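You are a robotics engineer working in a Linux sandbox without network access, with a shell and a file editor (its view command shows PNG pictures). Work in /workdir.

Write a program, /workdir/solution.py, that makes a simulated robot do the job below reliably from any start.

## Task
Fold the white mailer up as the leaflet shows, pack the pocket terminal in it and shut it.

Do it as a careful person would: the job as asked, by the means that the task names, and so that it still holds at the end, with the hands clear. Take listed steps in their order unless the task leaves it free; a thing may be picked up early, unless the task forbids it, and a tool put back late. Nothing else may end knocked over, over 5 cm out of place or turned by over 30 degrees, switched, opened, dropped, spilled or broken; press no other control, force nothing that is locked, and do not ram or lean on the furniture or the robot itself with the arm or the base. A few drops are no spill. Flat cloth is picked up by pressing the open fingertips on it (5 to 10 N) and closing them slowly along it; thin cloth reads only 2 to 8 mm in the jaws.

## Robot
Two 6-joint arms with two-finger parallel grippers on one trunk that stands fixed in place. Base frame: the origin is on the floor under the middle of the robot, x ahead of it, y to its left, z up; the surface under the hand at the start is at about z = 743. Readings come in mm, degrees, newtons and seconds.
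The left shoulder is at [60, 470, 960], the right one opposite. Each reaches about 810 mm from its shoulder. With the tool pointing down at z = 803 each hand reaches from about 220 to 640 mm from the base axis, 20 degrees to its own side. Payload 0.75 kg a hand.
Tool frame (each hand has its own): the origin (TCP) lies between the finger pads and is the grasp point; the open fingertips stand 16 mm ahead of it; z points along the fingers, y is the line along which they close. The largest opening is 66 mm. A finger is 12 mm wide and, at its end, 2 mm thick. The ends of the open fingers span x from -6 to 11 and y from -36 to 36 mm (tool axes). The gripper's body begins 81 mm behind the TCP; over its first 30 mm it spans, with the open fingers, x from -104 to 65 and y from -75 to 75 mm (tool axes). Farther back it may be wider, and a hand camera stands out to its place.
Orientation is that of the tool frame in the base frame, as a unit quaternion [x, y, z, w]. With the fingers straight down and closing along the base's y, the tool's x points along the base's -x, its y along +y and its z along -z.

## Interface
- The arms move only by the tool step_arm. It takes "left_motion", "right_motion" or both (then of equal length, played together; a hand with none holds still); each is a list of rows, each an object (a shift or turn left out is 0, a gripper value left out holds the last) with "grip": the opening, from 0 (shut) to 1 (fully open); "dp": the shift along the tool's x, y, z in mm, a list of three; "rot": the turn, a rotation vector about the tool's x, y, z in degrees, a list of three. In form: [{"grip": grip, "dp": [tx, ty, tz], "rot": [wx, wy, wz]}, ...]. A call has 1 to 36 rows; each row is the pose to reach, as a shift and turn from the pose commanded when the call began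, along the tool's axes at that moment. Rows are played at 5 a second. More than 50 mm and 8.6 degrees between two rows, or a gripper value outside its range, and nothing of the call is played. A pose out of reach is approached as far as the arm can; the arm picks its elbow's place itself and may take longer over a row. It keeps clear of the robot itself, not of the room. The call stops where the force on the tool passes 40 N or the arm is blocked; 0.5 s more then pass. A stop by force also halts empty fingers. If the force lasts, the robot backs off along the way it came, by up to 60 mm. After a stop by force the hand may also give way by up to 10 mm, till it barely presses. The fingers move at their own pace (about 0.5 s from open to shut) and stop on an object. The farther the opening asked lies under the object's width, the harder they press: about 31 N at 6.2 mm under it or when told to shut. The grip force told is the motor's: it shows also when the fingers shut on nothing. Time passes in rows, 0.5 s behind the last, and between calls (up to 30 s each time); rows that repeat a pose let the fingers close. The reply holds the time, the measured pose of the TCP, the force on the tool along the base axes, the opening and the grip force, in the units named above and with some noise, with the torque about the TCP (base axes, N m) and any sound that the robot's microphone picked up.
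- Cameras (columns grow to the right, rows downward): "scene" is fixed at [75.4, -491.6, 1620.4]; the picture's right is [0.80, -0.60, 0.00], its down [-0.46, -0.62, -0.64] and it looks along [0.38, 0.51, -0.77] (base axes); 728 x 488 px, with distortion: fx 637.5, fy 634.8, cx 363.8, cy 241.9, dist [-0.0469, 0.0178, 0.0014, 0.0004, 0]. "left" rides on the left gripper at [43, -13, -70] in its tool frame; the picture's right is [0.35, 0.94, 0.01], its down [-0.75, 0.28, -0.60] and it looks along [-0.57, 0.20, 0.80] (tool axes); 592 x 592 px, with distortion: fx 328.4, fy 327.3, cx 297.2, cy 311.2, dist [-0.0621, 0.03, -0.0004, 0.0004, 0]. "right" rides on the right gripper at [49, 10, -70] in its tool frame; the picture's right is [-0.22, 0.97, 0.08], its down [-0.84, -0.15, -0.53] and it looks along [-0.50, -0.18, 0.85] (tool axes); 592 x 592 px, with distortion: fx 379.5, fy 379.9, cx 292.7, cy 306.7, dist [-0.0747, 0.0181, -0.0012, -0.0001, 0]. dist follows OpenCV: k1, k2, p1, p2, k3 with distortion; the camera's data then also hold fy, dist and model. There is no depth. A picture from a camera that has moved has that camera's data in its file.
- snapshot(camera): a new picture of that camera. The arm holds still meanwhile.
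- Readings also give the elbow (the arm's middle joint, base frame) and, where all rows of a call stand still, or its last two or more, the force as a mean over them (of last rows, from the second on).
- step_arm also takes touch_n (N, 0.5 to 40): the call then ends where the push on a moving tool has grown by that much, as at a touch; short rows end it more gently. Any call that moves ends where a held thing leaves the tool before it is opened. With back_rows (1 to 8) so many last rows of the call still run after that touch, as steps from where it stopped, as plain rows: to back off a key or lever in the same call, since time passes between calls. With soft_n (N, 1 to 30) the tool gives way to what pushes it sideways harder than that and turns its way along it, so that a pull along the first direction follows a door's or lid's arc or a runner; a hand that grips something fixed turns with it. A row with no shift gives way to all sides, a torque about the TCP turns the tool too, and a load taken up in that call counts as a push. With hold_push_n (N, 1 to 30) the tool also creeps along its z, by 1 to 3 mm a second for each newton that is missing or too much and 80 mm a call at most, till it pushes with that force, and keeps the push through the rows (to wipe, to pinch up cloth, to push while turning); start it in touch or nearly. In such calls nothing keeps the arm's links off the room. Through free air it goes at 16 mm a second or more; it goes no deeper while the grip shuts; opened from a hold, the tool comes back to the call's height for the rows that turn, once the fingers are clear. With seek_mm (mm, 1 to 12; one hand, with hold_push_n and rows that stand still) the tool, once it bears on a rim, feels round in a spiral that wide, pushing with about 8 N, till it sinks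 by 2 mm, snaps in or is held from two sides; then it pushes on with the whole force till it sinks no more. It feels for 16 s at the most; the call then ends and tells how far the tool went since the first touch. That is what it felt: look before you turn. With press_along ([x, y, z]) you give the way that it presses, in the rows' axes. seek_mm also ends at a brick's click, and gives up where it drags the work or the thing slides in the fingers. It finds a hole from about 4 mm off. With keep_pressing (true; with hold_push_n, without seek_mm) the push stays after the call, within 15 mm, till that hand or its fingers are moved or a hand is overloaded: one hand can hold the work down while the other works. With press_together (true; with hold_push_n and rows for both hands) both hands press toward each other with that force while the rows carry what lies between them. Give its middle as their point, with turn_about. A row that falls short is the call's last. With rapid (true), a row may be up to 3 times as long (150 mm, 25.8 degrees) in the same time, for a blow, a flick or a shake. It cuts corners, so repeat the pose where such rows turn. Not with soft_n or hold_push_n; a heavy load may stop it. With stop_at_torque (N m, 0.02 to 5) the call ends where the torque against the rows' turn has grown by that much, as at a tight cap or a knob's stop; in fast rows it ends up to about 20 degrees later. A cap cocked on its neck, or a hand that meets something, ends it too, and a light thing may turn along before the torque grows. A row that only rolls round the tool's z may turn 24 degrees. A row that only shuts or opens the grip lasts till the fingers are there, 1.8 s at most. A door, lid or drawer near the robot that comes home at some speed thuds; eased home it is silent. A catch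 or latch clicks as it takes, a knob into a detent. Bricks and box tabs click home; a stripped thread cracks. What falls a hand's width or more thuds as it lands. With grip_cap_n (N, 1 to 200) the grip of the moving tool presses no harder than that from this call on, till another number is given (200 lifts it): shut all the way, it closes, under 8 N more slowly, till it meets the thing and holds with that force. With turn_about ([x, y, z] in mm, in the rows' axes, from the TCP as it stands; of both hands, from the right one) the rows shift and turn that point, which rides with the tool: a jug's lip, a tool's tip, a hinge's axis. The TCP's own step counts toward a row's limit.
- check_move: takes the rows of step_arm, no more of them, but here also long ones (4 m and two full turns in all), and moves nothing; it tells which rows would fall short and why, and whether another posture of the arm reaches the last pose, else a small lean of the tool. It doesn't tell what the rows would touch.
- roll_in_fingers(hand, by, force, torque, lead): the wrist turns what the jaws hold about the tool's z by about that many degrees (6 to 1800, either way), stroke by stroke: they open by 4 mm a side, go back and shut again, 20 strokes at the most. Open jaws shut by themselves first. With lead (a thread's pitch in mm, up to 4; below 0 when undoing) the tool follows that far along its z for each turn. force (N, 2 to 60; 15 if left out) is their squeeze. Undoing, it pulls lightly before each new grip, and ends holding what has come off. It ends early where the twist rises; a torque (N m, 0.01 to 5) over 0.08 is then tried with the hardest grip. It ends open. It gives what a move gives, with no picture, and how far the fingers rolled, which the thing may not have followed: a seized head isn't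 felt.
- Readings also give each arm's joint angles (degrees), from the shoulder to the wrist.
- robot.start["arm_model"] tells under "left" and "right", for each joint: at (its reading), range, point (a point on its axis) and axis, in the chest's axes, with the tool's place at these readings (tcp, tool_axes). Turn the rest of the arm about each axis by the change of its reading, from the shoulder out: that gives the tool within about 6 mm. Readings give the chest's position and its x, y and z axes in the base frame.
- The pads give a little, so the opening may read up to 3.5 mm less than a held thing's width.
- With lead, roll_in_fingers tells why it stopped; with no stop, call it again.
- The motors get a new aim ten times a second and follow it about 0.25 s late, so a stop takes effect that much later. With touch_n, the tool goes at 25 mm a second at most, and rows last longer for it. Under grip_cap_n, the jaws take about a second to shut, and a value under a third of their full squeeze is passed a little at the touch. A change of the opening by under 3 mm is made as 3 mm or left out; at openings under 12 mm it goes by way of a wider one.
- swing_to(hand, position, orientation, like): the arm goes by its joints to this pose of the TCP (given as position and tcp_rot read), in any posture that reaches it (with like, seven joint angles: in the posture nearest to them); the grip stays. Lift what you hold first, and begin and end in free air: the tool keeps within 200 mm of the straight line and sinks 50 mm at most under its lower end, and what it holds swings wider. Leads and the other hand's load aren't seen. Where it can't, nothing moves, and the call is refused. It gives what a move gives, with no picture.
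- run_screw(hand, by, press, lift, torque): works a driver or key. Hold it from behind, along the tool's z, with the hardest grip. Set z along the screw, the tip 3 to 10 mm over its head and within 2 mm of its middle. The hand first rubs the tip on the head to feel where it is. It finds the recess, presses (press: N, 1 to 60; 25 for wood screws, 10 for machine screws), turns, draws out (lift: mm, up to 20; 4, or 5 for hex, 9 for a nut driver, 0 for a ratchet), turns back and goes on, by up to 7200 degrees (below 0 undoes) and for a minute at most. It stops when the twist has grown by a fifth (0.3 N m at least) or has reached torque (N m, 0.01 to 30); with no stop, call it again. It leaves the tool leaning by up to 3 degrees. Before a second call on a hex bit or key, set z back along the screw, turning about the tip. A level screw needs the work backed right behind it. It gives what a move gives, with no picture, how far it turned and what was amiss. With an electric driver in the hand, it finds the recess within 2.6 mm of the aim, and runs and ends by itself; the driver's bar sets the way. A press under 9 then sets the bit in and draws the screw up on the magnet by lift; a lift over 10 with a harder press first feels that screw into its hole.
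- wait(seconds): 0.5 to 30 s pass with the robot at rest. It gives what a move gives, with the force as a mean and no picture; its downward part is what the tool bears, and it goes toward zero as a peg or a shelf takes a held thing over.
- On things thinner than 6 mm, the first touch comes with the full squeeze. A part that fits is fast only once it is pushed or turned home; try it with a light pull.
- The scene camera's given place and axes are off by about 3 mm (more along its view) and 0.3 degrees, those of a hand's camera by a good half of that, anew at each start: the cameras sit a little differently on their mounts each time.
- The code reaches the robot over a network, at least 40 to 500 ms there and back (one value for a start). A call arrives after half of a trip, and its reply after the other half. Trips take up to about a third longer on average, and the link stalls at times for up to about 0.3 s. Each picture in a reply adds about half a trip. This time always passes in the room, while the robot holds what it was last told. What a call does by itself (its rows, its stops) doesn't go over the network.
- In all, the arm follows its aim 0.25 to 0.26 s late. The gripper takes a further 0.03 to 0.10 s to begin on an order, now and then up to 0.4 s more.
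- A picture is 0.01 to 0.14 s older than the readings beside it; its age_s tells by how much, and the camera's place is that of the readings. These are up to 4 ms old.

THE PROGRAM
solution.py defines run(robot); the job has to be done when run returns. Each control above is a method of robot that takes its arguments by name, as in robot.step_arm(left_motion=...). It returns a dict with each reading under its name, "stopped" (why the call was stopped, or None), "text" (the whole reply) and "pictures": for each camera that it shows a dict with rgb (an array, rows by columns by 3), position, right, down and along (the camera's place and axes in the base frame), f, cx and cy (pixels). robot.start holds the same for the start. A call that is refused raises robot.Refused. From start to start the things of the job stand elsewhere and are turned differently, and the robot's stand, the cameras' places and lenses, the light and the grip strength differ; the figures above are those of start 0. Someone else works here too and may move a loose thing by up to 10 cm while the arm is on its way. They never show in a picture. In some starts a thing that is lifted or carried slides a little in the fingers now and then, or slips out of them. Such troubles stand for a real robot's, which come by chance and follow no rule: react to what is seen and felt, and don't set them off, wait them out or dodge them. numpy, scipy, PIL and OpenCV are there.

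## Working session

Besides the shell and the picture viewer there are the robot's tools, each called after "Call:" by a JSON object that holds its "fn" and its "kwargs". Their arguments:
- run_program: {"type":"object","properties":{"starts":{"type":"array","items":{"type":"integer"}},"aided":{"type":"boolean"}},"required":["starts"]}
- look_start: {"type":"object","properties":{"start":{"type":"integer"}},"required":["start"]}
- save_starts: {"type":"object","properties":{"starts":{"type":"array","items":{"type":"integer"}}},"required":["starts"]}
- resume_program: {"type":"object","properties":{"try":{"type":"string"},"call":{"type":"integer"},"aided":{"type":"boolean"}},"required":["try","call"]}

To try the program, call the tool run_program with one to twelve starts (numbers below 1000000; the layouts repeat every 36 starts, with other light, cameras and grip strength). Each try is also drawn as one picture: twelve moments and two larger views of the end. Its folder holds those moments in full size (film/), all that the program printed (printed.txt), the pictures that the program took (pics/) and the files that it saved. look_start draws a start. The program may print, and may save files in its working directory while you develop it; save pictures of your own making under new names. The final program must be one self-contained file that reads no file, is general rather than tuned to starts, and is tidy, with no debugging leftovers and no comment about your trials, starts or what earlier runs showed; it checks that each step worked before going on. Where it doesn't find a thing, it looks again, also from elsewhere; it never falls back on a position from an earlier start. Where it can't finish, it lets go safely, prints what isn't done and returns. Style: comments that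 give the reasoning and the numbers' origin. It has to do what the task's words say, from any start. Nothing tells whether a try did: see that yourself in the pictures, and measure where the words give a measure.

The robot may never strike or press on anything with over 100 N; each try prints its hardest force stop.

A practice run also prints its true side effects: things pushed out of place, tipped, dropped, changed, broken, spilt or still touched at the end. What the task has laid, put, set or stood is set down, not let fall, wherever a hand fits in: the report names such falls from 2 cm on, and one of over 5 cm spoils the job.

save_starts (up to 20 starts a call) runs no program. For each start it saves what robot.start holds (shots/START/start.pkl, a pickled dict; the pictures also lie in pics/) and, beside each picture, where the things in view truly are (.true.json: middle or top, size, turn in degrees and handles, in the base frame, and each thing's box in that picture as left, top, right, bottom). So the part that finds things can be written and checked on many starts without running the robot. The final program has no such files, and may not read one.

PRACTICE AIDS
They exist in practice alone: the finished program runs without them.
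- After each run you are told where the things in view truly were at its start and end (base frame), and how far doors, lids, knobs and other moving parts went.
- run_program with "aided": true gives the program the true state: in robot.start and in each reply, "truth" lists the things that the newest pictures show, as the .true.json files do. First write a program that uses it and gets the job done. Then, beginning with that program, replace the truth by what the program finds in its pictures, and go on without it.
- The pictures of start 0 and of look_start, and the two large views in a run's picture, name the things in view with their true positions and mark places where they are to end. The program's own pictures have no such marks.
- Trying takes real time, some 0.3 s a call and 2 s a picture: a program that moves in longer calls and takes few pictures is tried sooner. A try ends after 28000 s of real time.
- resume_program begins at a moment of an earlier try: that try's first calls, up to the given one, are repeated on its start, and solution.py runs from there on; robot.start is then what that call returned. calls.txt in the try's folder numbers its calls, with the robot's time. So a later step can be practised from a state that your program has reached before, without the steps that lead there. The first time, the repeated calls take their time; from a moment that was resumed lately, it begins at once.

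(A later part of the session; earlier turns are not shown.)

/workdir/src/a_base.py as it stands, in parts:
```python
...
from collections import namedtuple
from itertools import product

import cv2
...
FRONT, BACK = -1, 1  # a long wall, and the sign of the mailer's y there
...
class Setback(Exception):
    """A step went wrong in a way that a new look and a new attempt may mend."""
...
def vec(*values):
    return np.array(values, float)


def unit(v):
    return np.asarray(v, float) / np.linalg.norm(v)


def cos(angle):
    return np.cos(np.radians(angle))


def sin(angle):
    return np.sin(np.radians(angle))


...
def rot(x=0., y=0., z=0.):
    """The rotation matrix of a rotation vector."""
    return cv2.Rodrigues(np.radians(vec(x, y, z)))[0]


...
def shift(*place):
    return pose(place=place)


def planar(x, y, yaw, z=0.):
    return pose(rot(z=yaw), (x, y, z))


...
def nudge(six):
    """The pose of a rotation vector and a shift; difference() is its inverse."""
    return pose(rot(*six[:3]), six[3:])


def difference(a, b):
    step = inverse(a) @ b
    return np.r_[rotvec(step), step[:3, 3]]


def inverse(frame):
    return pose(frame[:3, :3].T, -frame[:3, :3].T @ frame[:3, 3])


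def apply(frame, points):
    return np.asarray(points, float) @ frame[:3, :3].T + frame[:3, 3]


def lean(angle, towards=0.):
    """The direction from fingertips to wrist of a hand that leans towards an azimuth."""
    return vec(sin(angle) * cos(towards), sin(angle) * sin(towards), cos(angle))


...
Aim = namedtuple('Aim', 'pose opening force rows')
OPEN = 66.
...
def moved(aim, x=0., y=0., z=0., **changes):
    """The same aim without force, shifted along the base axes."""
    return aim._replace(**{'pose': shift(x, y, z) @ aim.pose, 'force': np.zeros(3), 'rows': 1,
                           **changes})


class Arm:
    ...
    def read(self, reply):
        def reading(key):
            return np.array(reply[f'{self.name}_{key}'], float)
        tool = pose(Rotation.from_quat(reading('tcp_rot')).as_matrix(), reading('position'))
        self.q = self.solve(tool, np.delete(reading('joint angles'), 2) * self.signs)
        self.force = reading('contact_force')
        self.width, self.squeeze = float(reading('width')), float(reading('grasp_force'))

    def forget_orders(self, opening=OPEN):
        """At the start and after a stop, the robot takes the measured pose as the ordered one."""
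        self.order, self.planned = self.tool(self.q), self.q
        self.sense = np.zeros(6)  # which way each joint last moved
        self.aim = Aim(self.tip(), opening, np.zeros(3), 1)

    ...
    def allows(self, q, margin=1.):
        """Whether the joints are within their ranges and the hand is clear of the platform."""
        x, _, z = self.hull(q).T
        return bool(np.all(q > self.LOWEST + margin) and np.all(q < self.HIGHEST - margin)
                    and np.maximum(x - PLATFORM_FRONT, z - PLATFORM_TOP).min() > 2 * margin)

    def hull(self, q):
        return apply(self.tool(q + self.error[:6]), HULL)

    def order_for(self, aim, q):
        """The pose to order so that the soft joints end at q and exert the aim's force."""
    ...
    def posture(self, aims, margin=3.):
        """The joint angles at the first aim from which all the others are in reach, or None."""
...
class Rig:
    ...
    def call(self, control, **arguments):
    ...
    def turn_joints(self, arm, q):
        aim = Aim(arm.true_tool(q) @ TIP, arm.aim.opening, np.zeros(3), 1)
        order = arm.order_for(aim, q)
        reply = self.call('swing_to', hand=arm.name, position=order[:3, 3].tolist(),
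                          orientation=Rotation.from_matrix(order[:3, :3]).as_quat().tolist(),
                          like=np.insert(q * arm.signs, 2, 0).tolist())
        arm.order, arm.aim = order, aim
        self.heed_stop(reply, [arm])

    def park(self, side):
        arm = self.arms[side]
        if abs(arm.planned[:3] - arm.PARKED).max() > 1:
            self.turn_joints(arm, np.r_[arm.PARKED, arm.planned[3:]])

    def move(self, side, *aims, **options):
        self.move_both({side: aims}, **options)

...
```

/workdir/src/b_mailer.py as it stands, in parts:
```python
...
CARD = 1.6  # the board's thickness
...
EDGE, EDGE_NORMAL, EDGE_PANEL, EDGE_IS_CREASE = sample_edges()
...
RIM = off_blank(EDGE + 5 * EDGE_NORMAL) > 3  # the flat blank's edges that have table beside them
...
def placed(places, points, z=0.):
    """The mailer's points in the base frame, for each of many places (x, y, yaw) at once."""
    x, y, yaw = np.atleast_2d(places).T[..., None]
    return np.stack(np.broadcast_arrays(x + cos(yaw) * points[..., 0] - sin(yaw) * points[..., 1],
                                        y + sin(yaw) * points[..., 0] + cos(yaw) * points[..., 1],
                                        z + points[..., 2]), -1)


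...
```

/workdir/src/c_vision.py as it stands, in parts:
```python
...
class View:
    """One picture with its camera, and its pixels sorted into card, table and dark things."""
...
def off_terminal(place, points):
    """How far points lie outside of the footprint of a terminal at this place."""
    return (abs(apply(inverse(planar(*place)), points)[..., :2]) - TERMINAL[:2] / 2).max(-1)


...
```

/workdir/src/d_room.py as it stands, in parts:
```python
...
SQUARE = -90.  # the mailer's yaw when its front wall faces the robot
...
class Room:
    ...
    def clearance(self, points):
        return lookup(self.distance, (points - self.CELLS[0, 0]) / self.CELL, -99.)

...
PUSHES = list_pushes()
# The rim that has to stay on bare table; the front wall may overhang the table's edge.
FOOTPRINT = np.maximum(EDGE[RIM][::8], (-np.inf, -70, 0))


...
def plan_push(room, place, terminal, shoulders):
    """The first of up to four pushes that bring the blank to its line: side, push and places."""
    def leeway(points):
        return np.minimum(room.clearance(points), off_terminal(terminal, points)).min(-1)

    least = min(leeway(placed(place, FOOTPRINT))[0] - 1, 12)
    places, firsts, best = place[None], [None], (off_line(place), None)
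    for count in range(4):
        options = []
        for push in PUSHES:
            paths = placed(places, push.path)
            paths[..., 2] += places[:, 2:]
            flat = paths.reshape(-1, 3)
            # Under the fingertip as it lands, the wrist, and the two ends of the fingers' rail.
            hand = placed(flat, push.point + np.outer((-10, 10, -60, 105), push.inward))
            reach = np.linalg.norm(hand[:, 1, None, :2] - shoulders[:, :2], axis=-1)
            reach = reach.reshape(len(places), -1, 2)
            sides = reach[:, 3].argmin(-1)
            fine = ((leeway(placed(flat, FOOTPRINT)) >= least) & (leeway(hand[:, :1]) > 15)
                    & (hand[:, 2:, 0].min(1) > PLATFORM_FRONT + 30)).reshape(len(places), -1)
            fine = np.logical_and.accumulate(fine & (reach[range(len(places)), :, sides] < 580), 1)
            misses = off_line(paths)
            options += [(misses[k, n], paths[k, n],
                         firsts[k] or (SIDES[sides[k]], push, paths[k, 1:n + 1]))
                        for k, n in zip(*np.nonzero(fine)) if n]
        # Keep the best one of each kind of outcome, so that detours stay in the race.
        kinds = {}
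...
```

View /workdir/pics/m.png

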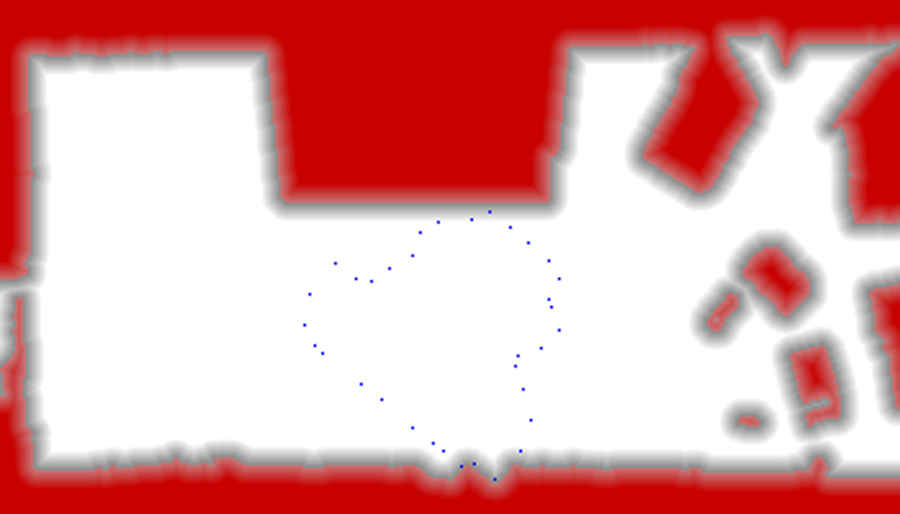

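```bash
cd /workdir && python - <<'E'
p='/workdir/src/d_room.py';s=open(p).read()
s=s.replace('''# The rim that has to stay on bare table; the front wall may overhang the table's edge.
FOOTPRINT = np.maximum(EDGE[RIM][::8], (-np.inf, -70, 0))
''','''FOOTPRINT = EDGE[RIM][::4]
''')
s=s.replace('''    def leeway(points):
        return np.minimum(room.clearance(points), off_terminal(terminal, points)).min(-1)

    least = min(leeway(placed(place, FOOTPRINT))[0] - 1, 12)
''','''    def leeway(points):
        return np.minimum(room.clearance(points), off_terminal(terminal, points)).min(-1)

    def blank_leeway(places):  # its front may overhang the table's edge, but not its floor
        rim, middle = placed(places, FOOTPRINT), placed(places, np.zeros((1, 3)))
        return np.minimum.reduce([room.clearance(np.maximum(rim, middle - (0, 999, 0))).min(1),
                                  room.clearance(middle[:, 0]) - 65,
                                  off_terminal(terminal, rim).min(1)])

    least = min(blank_leeway(place)[0] - 1, 12)
''').replace("(leeway(placed(flat, FOOTPRINT)) >= least)","(blank_leeway(flat) >= least)")
open(p,'w').write(s)
E
cat > src/e_hand.py <<'E'


# --------------------------------------------------------------------------- what a hand does

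WALL_Y, WALL_HEIGHT = 56., 53.  # the long walls' creases, and the lid's crease above the table
EAR_X, WING_X, LID_DEPTH = 93.4, 87.6, 109.6  # the creases of the ears, the wings and the flap
UP, OUT, IN = vec(0, 0, 1), vec(1, 0, 0), vec(-1, 0, 0)
TO_FRONT, TO_BACK = vec(0, -1, 0), vec(0, 1, 0)


def crease_force(angle, lever, rest=0.):
    """The push that holds a long crease: 3.5 N mm a degree, and it keeps 55 % of its deepest fold."""
    return 3.5 * np.clip(angle - rest, 0, .45 * angle + 5) / lever


def wall_axes(end, angle):
    """The directions up along a long wall, and square to it towards the inside."""
    return vec(0, end * cos(angle), sin(angle)), vec(0, -end * sin(angle), cos(angle))


class Hand:
    """One hand's moves, in the mailer's frame as the right hand makes them; the left mirrors them.

    Each move begins with a swing to a place beside the mailer and, unless it holds something, ends
    at one. The leans keep the gripper's body off the standing panels and the table.
    """

    def __init__(self, side, job):
        self.side, self.job = side, job
        self.rig, self.arm, self.mailer = job.rig, job.rig.arms[side], job.mailer

    def aim(self, at, wrist, camera, opening=OPEN, finger=None, force=(0, 0, 0), rows=1):
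        """`wrist` and `camera` are the directions in which these stand from the fingertips.

        With `finger`, `at` is meant for the pad of the finger that stands in that direction.
        """
        mirror = vec(self.side, 1, 1)
        z, camera = -unit(wrist) * mirror, camera * mirror
        x = unit(camera - (camera @ z) * z)
        y, at = np.cross(z, x), vec(*at) * mirror
        if finger is not None:
            at -= y * np.sign(y @ (finger * mirror)) * opening / 2
        frame = self.mailer.frame
        return Aim(frame @ pose(np.array([x, y, z]).T, at), opening,
                   frame[:3, :3] @ (force * mirror), rows)

    def poke(self, at, tilt, towards, roll, force=(0, 0, 0), rows=2):
        """An aim for shut fingers; the camera is on top, then rolled about the fingers."""
        wrist = lean(tilt, towards)
        return self.aim(at, wrist, rot(*wrist * roll) @ lean(tilt + 90, towards), 0, None, force, rows)

    def beside(self, aim, x=0., y=0., z=0., **changes):
        return moved(aim, *self.mailer.frame[:3, :3] @ vec(x * self.side, y, z), **changes)

    def with_mailer_at(self, place, aim):
        """The aim as it would be if the mailer lay at another place."""
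        motion = planar(*place, self.mailer.table) @ inverse(self.mailer.frame)
        return aim._replace(pose=motion @ aim.pose, force=motion[:3, :3] @ aim.force)

    def move(self, *aims):
        self.rig.move(self.arm, aims)

    def swing(self, *aims):
        """Go by the joints to the first aim, in a posture that also serves for the others."""
        arm = self.arm
        q = arm.posture(aims)
        if q is None:
            raise Setback(f'a place is out of the {arm.name} arm\'s reach')
        gaps = [self.job.headroom(arm.hull(row)) for row in np.linspace(arm.planned, q, 12)]
        if min(gaps) < min(gaps[0], gaps[-1], 40) - 10:  # the hand would dip: turn it aloft
            self.rig.park(arm)
            self.rig.turn_joints(arm, np.r_[arm.PARKED, q[3:]])
        self.rig.turn_joints(arm, q)

    def perform(self, *parts, pause=0.):
        """Swing to the first aim and play the rest, resting between the parts."""
        self.swing(*[aim for part in parts for aim in part])
        self.move(*parts[0][1:])
        for part in parts[1:]:
            self.rig.call('wait', seconds=pause)
            self.move(*part)

    def view(self, target, wrist=lean(20), camera=OUT, distance=210.):
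        """A picture of a point of the table (base frame), from as near as the arm reaches."""
        aim = self.with_mailer_at((*target[:2], SQUARE), self.aim((0, 0, 0), wrist, camera))
        # The clear part of the picture is centred 24 degrees off the fingers, away from the camera.
        aim = aim._replace(pose=aim.pose @ shift(.44 * distance - 5, 0, -distance))
        for _ in range(15):
            if self.arm.posture([aim], margin=8) is None:
                aim = moved(aim, *40 * unit((350, -300 * self.side) - aim.pose[:2, 3]))
        if abs(difference(self.arm.aim.pose, aim.pose)).max() > 8:
            self.swing(aim)
        if self.arm.aim.opening < OPEN:
            self.move(aim._replace(rows=3))
        return self.rig.picture(self.arm)

    def withdraw(self):
        """Let go and back out along the fingers, then upwards, as far as the arm can."""
        here = moved(self.arm.aim, rows=3)
        if self.job.headroom(self.arm.hull(self.arm.q)) > 40:
            return
        ajar = here._replace(opening=min(OPEN, max(self.arm.width + 8, 24)))
        back = ajar._replace(pose=shift(0, 0, 15) @ here.pose @ shift(0, 0, -60))
        for aim in (ajar, back, self.beside(back, 50, 0, 50), self.beside(back, 120, 0, 90)):
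            try:
                self.move(aim)
            except Setback as setback:
                print(f'while the {self.arm.name} hand withdrew, {setback}')

    # ---- moving and holding the mailer

    def push(self, push, places):
        """Slide the flat blank through the places, with one pad against its rim."""
        point, inward = push.point * (self.side, 1, 1), push.inward * (self.side, 1, 1)
        routes = []
        for camera in (np.cross(inward, UP), np.cross(UP, inward)):
            def at(gap, z, force=(0, 0, 0), rows=1):  # the lean lifts the other finger off the card
                return self.aim(point - gap * inward + z * UP, UP - .1 * inward, camera,
                                finger=-inward, force=force, rows=rows)
            routes.append([at(9, 110), at(9, 15), at(9, 0, -3 * UP, 3),
                           *[self.with_mailer_at(place, at(0, 0, 3 * (inward - UP)))
                             for place in places],
                           *[self.with_mailer_at(places[-1], aim)
                             for aim in (at(6, 0, rows=2), at(10, 15), at(10, 110))]])
        postures = [self.arm.posture(route) for route in routes]
        turns = [np.inf if q is None else abs(q - self.arm.planned).max() for q in postures]
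        self.perform(routes[np.argmin(turns)])

    def hold_down(self, x, y, force, opening, tilt):
        press = self.aim((x, y, 3), lean(tilt), OUT, opening, force=-force * UP, rows=3)
        self.perform([self.beside(press, max(0, 170 - x), 0, 110), moved(press, z=60),
                      moved(press, z=12), moved(press, rows=2), press])

    def hold_floor(self):
        """Press on the floor hard enough that the other hand's 16 N on an ear don't shift it."""
        self.hold_down(30, max(0, 272 - self.mailer.place[0]), 18, 30, 20)

    def hold_side_flap(self):
        """Press on the flat inner wall; the spread fingers keep the mailer from turning."""
        self.hold_down(162, 0, 26, OPEN, 25)

    def lift_off(self):
        here = self.arm.aim
        out = 190 - abs(apply(inverse(self.mailer.frame), here.pose[:3, 3])[0])
        self.move(moved(here, z=10, rows=2), moved(here, z=65), self.beside(here, out, 0, 110))

    def at_front_wall(self, angle, up, opening, rows=1):
        return self.aim(vec(42, -WALL_Y, 1) + up * wall_axes(FRONT, angle)[0], lean(35), IN, opening,
                        rows=rows)

    def grip_front_wall(self):
        """Take the front wall from above, which also stands it upright."""
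        at, angle = self.at_front_wall, min(self.mailer.fold['wall', FRONT], 90)
        wide = 30 + (90 - angle) / 2
        over = moved(at(angle, 36, wide), z=36)
        self.perform([self.beside(over, 140, 0, 60), over, at(angle, 28, wide, 3),
                      at((angle + 90) / 2, 26, 22), at(90, 26, 12), at(90, 26, 0, 3)])

    def release_front_wall(self):
        at = self.at_front_wall
        self.move(at(90, 26, 12), at(90, 26, 20), at(88, 26, 36, 2), at(88, 70, 36),
                  self.beside(at(88, 70, OPEN), 140, 0, 70))

    def carry_mailer(self, place):
        """Bring the gripped mailer to a place, just clear of the table."""
        here, there = self.arm.aim, self.with_mailer_at(place, self.arm.aim)
        step = abs(difference(self.mailer.frame, planar(*place, self.mailer.table)))
        if step[2] > 4 or step.max() > 9:
            self.move(moved(here, z=5), moved(there, z=5, rows=6), moved(there, rows=2))
            self.mailer.place = vec(*place)

    # ---- the long walls and their ears

    def lift_ear(self, end):
        """Bend a flat ear up by its edge: pushed with 16 N, the edge sticks to the pad."""
        def at(x, z, force=(0, 0, 0), rows=1):
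            return self.aim((x, 76 * end, z), lean(6), TO_FRONT, finger=OUT, force=force, rows=rows)

        edge = EAR_X + 52
        self.perform([at(190, 120), at(edge + 7, 15), at(edge + 7, 0, (0, 0, -4), 3),
                      at(edge, 0, (-16, 0, -4), 3), at(edge, 0, (-16, 0, 4), 5),
                      *[at(EAR_X + 52 * cos(a), 52 * sin(a), (-13 * cos(a), 0, -6.5 * sin(a)))
                        for a in (35, 65)], at(140, 70, rows=2), at(190, 110)])

    def at_wall(self, end, angle, x, slope, sweep, opening=OPEN, up=38., rows=2):
        """The lower pad under a wall; the hand slopes out of the wall's plane and sweeps in it."""
        along, inward = wall_axes(end, angle)
        wrist = cos(slope) * (cos(sweep) * OUT + sin(sweep) * along) + sin(slope) * inward
        force = crease_force(angle, up) * (inward + IN / 2) if opening else -4 * UP
        return self.aim(vec(x, WALL_Y * end, 1) + up * along, wrist,
                        (sin(sweep) * OUT - cos(sweep) * along) * end, opening, -inward, force, rows)

    def raise_wall(self, end, holder, place):
        """Slide a finger under the lifted ear, lever the wall up, pinch it and fold it over."""
        at = partial(self.at_wall, end)
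        levering = {BACK: ((15, 85, 34, 4), (30, 82, 28, 10), (45, 80, 18, 18), (60, 80, 0, 29)),
                    FRONT: ((15, 85, 38, 3), (30, 80, 35, 10), (45, 78, 28, 20), (60, 78, 17, 32),
                            (76, 78, 0, 45))}[end]
        angle, *grip = levering[-1]
        route = [moved(at(0, 190, 40, 0, up=24), z=80), moved(at(0, 158, 40, 0, up=24), z=15),
                 moved(at(0, 155, 40, 0, up=24), z=1, rows=3),
                 moved(at(0, 125, 40, 0, up=28), z=1, rows=3),
                 at(1, 108, 40, 0, up=32), at(3, 92, 38, 0, up=35), *[at(*row) for row in levering],
                 *[at(angle, *grip, opening, rows=1) for opening in (55, 44, 33, 22, 12)],
                 at(angle, *grip, 0, rows=3)]
        # Beyond 116 degrees the pinching finger would meet the floor.
        folding = [at(116, *grip, 0, rows=10), at(max(angle, 66), *grip, 0, rows=6)]
        self.swing(*route, *folding)
        self.move(*route[1:])
        holder.lift_off()
        self.move(*folding)
        self.carry_mailer(place)
        ajar = moved(self.arm.aim, opening=50, rows=3)
        self.move(ajar, self.beside(ajar, 85, 0, 20), self.beside(ajar, 130, 0, 80, opening=OPEN))

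    def crease_wall(self, end, deepest):
        """Push a raised wall far over from outside, let the crease set, and let it come back."""
        rest = self.mailer.fold['wall', end]

        def at(angle, gap=0.):
            along, inward = wall_axes(end, angle)
            up = np.interp(angle, (50, 75, 100, 130, 160), (52, 47, 45, 44, 42)) - 4 * (end == FRONT)
            point = vec(0, WALL_Y * end, 0) + up * along - (3 + gap) * inward
            force = crease_force(angle, up, rest) * inward * (gap == 0)
            if end == FRONT:
                tilt = np.interp(angle, (56, 90, 162), (55, 50, 30))
                return self.poke(point + 84 * OUT, tilt, 5, 0, force)
            return self.poke(point + 70 * OUT, np.interp(angle, (56, 90, 125, 162), (62, 60, 50, 40)),
                             np.interp(angle, (56, 90, 162), (35, 42, 50)), -30, force)

        before, after = at(min(rest, 75), 16), at(75, 16)
        self.perform([self.beside(before, 120, 0, 70), self.beside(before, 80), before,
                      *map(at, np.linspace(rest, deepest, 7)[1:])],
                     [at(115), at(90, 8), after, self.beside(after, 90, 0, 20),
                      self.beside(after, 150, 0, 80, opening=OPEN)], pause=9)

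    def fold_ear(self, end, deepest):
        """Sweep an ear inwards round its crease, with shut fingertips 36 mm from it."""
        tilt, towards, roll = {BACK: (55, -25, 90), FRONT: (52, 15, -120)}[end]

        def at(a):
            return self.poke((EAR_X + 36 * cos(a) + 4 * sin(a),
                              end * (WALL_Y + 3 - 36 * sin(a) + 4 * cos(a)), 30), tilt, towards, roll)

        first = np.clip(self.mailer.fold['ear', self.side, end], -25, 0) - 25
        self.perform([self.beside(at(first), 100, 0, 80), self.beside(at(first), 45, 0, 5),
                      *map(at, np.linspace(first, deepest, 9))],
                     [at(120), at(90), at(65), self.beside(at(65), 50, 0, 10),
                      self.beside(at(65), 110, 0, 80)], pause=8)

    def right_back_wall(self):
        """Nudge the back wall past upright and ease it back; its crease's friction then holds it."""
        def at(x, y, z, rows=1):
            return self.aim((x, y, z), lean(55), IN, finger=TO_BACK, rows=rows)

        self.perform([at(190, 105, 150), at(150, 105, 125), at(80, 105, 105, 2), at(80, 48, 105, 6),
                      at(80, 72, 105, 10), at(80, 90, 105), at(190, 90, 150)])

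    # ---- the side walls

    def raise_side(self, holder):
        """The holder tips the mailer by its front wall, so that fingers get under the side flap."""
        def at(x, z, rows=2):
            return self.aim((x, -8, z), lean(50), TO_FRONT, 0, rows=rows)

        route = [at(260, 110), at(235, 20), at(184, 20, 3), at(168, 48), at(140, 70), at(110, 82),
                 at(85, 85), at(145, 72, 8), at(220, 120)]
        level = holder.arm.aim._replace(rows=4)
        pivot = self.mailer.frame @ shift(-95.8 * self.side, 0, 0)
        self.swing(*route)
        self.move(route[1])
        holder.move(level._replace(
            pose=pivot @ pose(rot(y=-10 * self.side)) @ inverse(pivot) @ level.pose))
        self.move(*route[2:4])
        holder.move(level)
        self.move(*route[4:])

    def roll_side(self):
        """Roll the inner wall over the ears and rock it till its tabs click; True if they did.

        The inner finger sweeps the wall round its top crease while the outer one backs it up.
        """
        def at(x, z, tilt, opening, rows=1, force=(0, 0, 0)):
            return self.aim((x, -8, z), lean(tilt) + .1 * TO_FRONT, TO_BACK, opening, IN, force, rows)

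        def sweep(a):
            x, tilt = 91 - 38 * cos(a), np.interp(a, (-10, 20, 45, 75), (22, 20, 12, 2))
            span = 96 - x + np.interp(a, (-50, -25, -5), (14, 10, 0))
            return at(x, 53.5 - 38 * sin(a), tilt, span / cos(tilt), force=-3 * UP * (a > -20))

        def pinch(tilt, opening=0., rows=5):
            return at(EAR_X - 17.5 * sin(tilt) - opening / 2, 16, tilt, opening, rows)

        self.perform([at(215, 120, 8, 24), at(210, 45, 8, 24, 2), at(185, 45, 8, 24, 2),
                      at(155, 68, 10, 24, 2), at(110, 86, 15, 24, 3), at(85, 90, 22, 24, 2),
                      *map(sweep, range(-50, 76, 10))])
        clicked = 'click' in self.rig.heard
        for tilt in (3, 12, -16, 12, -20):
            if not clicked:
                self.move(pinch(tilt))
                clicked = 'click' in self.rig.heard
        self.move(pinch(0), pinch(0, 30, 3), at(60, 100, 0, OPEN), at(170, 130, 10, OPEN))
        return clicked

    # ---- the lid

    @staticmethod
    def lid_point(angle, x, up, inward):
        along, normal = wall_axes(BACK, 90 + angle)
        return vec(x, WALL_Y, WALL_HEIGHT) + up * along + inward * normal

    def at_lid(self, angle, tilt, x, up, inward, opening, rows=1):
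        """The jaws astride the lid's plane, with the front pad `inward` of it."""
        along, normal = wall_axes(BACK, 90 + angle)
        return self.aim(self.lid_point(angle, x, up, inward), cos(tilt) * along + sin(tilt) * OUT, IN,
                        opening, normal, rows=rows)

    def bend_lid_back(self, deepest):
        def at(angle, rows, force=0.):
            return self.aim(self.lid_point(angle, 60, 60, 3), lean(45, -25), IN, 0, None,
                            -force * wall_axes(BACK, 90 + angle)[1], rows)

        self.perform([self.beside(at(25, 1), 130, 0, 50), at(25, 1), at(0, 2, 1),
                      *[at(deepest * share / 3, 2, 2) for share in (1, 2, 3)], at(deepest * .4, 10),
                      at(10, 1), self.beside(at(10, 1), 130, 0, 60, opening=OPEN)])

    def pinch_lid(self, upright):
        def at(angle, x, up, opening, rows=1):
            return self.at_lid(angle, 62, x, up, opening / 2, opening, rows)

        angle = self.mailer.fold['lid'] + self.mailer.fold['wall', BACK] - 90
        self.perform([at(angle, 220, 130, 40), at(angle, 150, 75, 40), at(angle, 68, 42, 40, 3),
                      at(angle, 68, 42, 20), *[at(a, 68, 42, 0, 3)
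                                               for a in np.linspace(angle, upright, 3)]])

    def release_lid(self, upright):
        at = partial(self.at_lid, upright, 62)
        self.move(at(68, 42, 22, 44, 3), at(160, 80, 22, 44), at(200, 110, 22, 44))

    def fold_flap(self, upright, deepest):
        """Sweep the tuck flap round its crease, with the outside of the front finger."""
        at = partial(self.at_lid, upright, 30)

        def sweep(a, rows=1):
            return at(30, LID_DEPTH + 36 * cos(a), 36 * sin(a), 44, rows)

        self.perform([at(150, 210, -16, 44), at(90, 200, -16, 44), at(30, 146, -16, 44, 2),
                      *map(sweep, np.linspace(0, deepest, 9)), sweep(90, 2), sweep(70, 2),
                      sweep(45, 2), at(120, 190, 20, 44, 2), at(190, 180, 20, 44)])

    def fold_wing(self, upright):
        """Sweep a wing round its crease and pinch it flat on the lid, which the hand then holds."""
        at = partial(self.at_lid, upright, 60)
        self.perform([at(200, 110, -16, 44), at(WING_X + 33, 55, -16, 44, 2),
                      *[at(WING_X + 33 * cos(a), 55, 33 * sin(a), 44) for a in range(0, 151, 15)],
                      at(57, 55, 12, 18), at(57, 55, CARD, 0, 4)])

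    def release_wing(self, upright):
        at = partial(self.at_lid, upright, 60)
        self.move(at(57, 55, 14, 18), at(57, 55, 30, 34, 2), at(60, 55, 42, 48, 2),
                  at(65, 55, 56, OPEN, 2), at(120, 75, 56, OPEN, 3), at(220, 140, 56, OPEN))

    def crease_lid(self):
        """Press the lid nearly shut from behind, so that it comes to rest half open."""
        def at(angle, force=0.):
            return self.aim(self.lid_point(angle, 25, 85, -3), lean(40, 35), UP, 0, None,
                            force * wall_axes(BACK, 90 + angle)[1])

        behind = at(min(self.mailer.fold['lid'], 0) - 15)
        self.perform([self.beside(behind, 160, 0, 60), behind, *[at(a, 1.3) for a in range(-5, 86, 10)],
                      *map(at, range(75, 20, -10)), self.beside(at(25), 160, 0, 60, opening=OPEN)])

    def behind_back_wall(self, gap, rows=2):
        return self.aim((35, WALL_Y + gap, 44), lean(52, 36), UP, 0, rows=rows)

    def back_up(self):
        """Stand the fingertips behind the back wall, since the mailer slides under 2 N."""
        at = self.behind_back_wall
        self.perform([self.beside(at(24), 170, 0, 100), self.beside(at(24), 60, 0, 10), at(19),
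                      at(4, 3)])

    def leave_back(self):
        self.move(self.behind_back_wall(19),
                  self.beside(self.behind_back_wall(24), 170, 0, 100, opening=OPEN))

    def tuck_in(self):
        """Take the lid's front crease between the open fingers and steer the flap behind the wall.

        The rear finger bears on the lid and the front one bends the flap in. Once the flap is in,
        the front finger passes outside of the front wall, so that the rear one can press the lid home.
        """
        def at(y, z, opening, back=0., down=0., rows=2):
            return self.aim((5, y, z), lean(15), IN, opening, TO_FRONT, (0, back, -down), rows)

        self.perform([self.beside(at(-54, 180, 50), 170), at(-54, 161, 50), at(-54, 121, 50),
                      at(-50, 95, 48, 2, 2, 3), at(-47, 83, 52, 3.5, 3), at(-47, 76, 55, 4, 3.5),
                      at(-50, 69, 60, 4, 4), at(-55, 63, OPEN, 2, 4), at(-66, 61, OPEN, 0, 4),
                      at(-70, 55, OPEN, 0, 6, 4), at(-70, 57, OPEN, rows=3), at(-70, 80, OPEN, rows=4),
                      at(-100, 80, OPEN), at(-100, 56, OPEN, rows=4), at(-100, 55, OPEN, 0, 10, 3),
                      at(-100, 56, OPEN, rows=3), at(-100, 72, OPEN, rows=4),
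                      self.beside(at(-60, 170, OPEN), 170)])

    # ---- the terminal

    def at_terminal(self, place, style, z, opening, rows=1, back=0.):
        """The jaws across the terminal's width; a style is which way round, its pitch and its roll."""
        way, pitch, roll = style
        turn = rot(z=way) @ rot(180 + roll) @ rot(y=pitch)
        return Aim(planar(*place, self.mailer.table + z) @ pose(turn) @ shift(0, 0, -back), opening,
                   np.zeros(3), rows)
E
python - <<'E'
p='/workdir/src/a_base.py';s=open(p).read()
s=s.replace("from itertools import product\n","from functools import partial\nfrom itertools import product\n")
s=s.replace('''    def park(self, side):
        arm = self.arms[side]
''','''    def park(self, arm):
''').replace("self.heed_stop(reply, [arm])","self.heed_stop(reply, arm)")
i=s.index("    def move(self, side")
s=s[:i]+'''    def move(self, arm, aims):
        """Play a hand's aims one after the other."""
        route = arm.route(arm.aim, arm.planned, aims)
        if not all(arm.allows(q) for _, q in route):
            raise Setback(f'a place is out of the {arm.name} arm\\'s reach')
        rows, last = [], arm.order
        for aim, q in route:
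            # The allowances for friction and force lengthen a row, so split any that passes the
            # robot's limit of 50 mm and 8.6 degrees.
            step = difference(last, arm.order_for(aim, q))
            count = 1 + int(max(np.linalg.norm(step[:3]) / 8.5, np.linalg.norm(step[3:]) / 49))
            rows += [(last @ nudge(step * (k + 1) / count), aim) for k in range(count)]
            last = rows[-1][0]
        for first in range(0, len(rows), 36):
            part = rows[first:first + 36]
            steps = [(difference(arm.order, order), aim) for order, aim in part]
            arm.order, arm.aim = part[-1]
            self.heed_stop(self.call('step_arm', **{arm.name + '_motion': [
                {'rot': step[:3].tolist(), 'dp': step[3:].tolist(), 'grip': float(aim.opening / OPEN)}
                for step, aim in steps]}), arm)

    @staticmethod
    def heed_stop(reply, arm):
        if reply['stopped'] or 'out of reach' in reply['text']:
            arm.forget_orders(arm.aim.opening)
            raise Setback(f'the {arm.name} arm was stopped: {reply["stopped"] or "out of reach"}')

    def picture(self, arm):
        """A new view from a hand's camera, or from the one on the stand."""
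        return View(self.call('snapshot', camera=arm.name)['pictures'][arm.name], arm)
'''
open(p,'w').write(s)
E
grep -n "def fold_flap" -A3 src/e_hand.py >/dev/null
```

```text
(no output)
```

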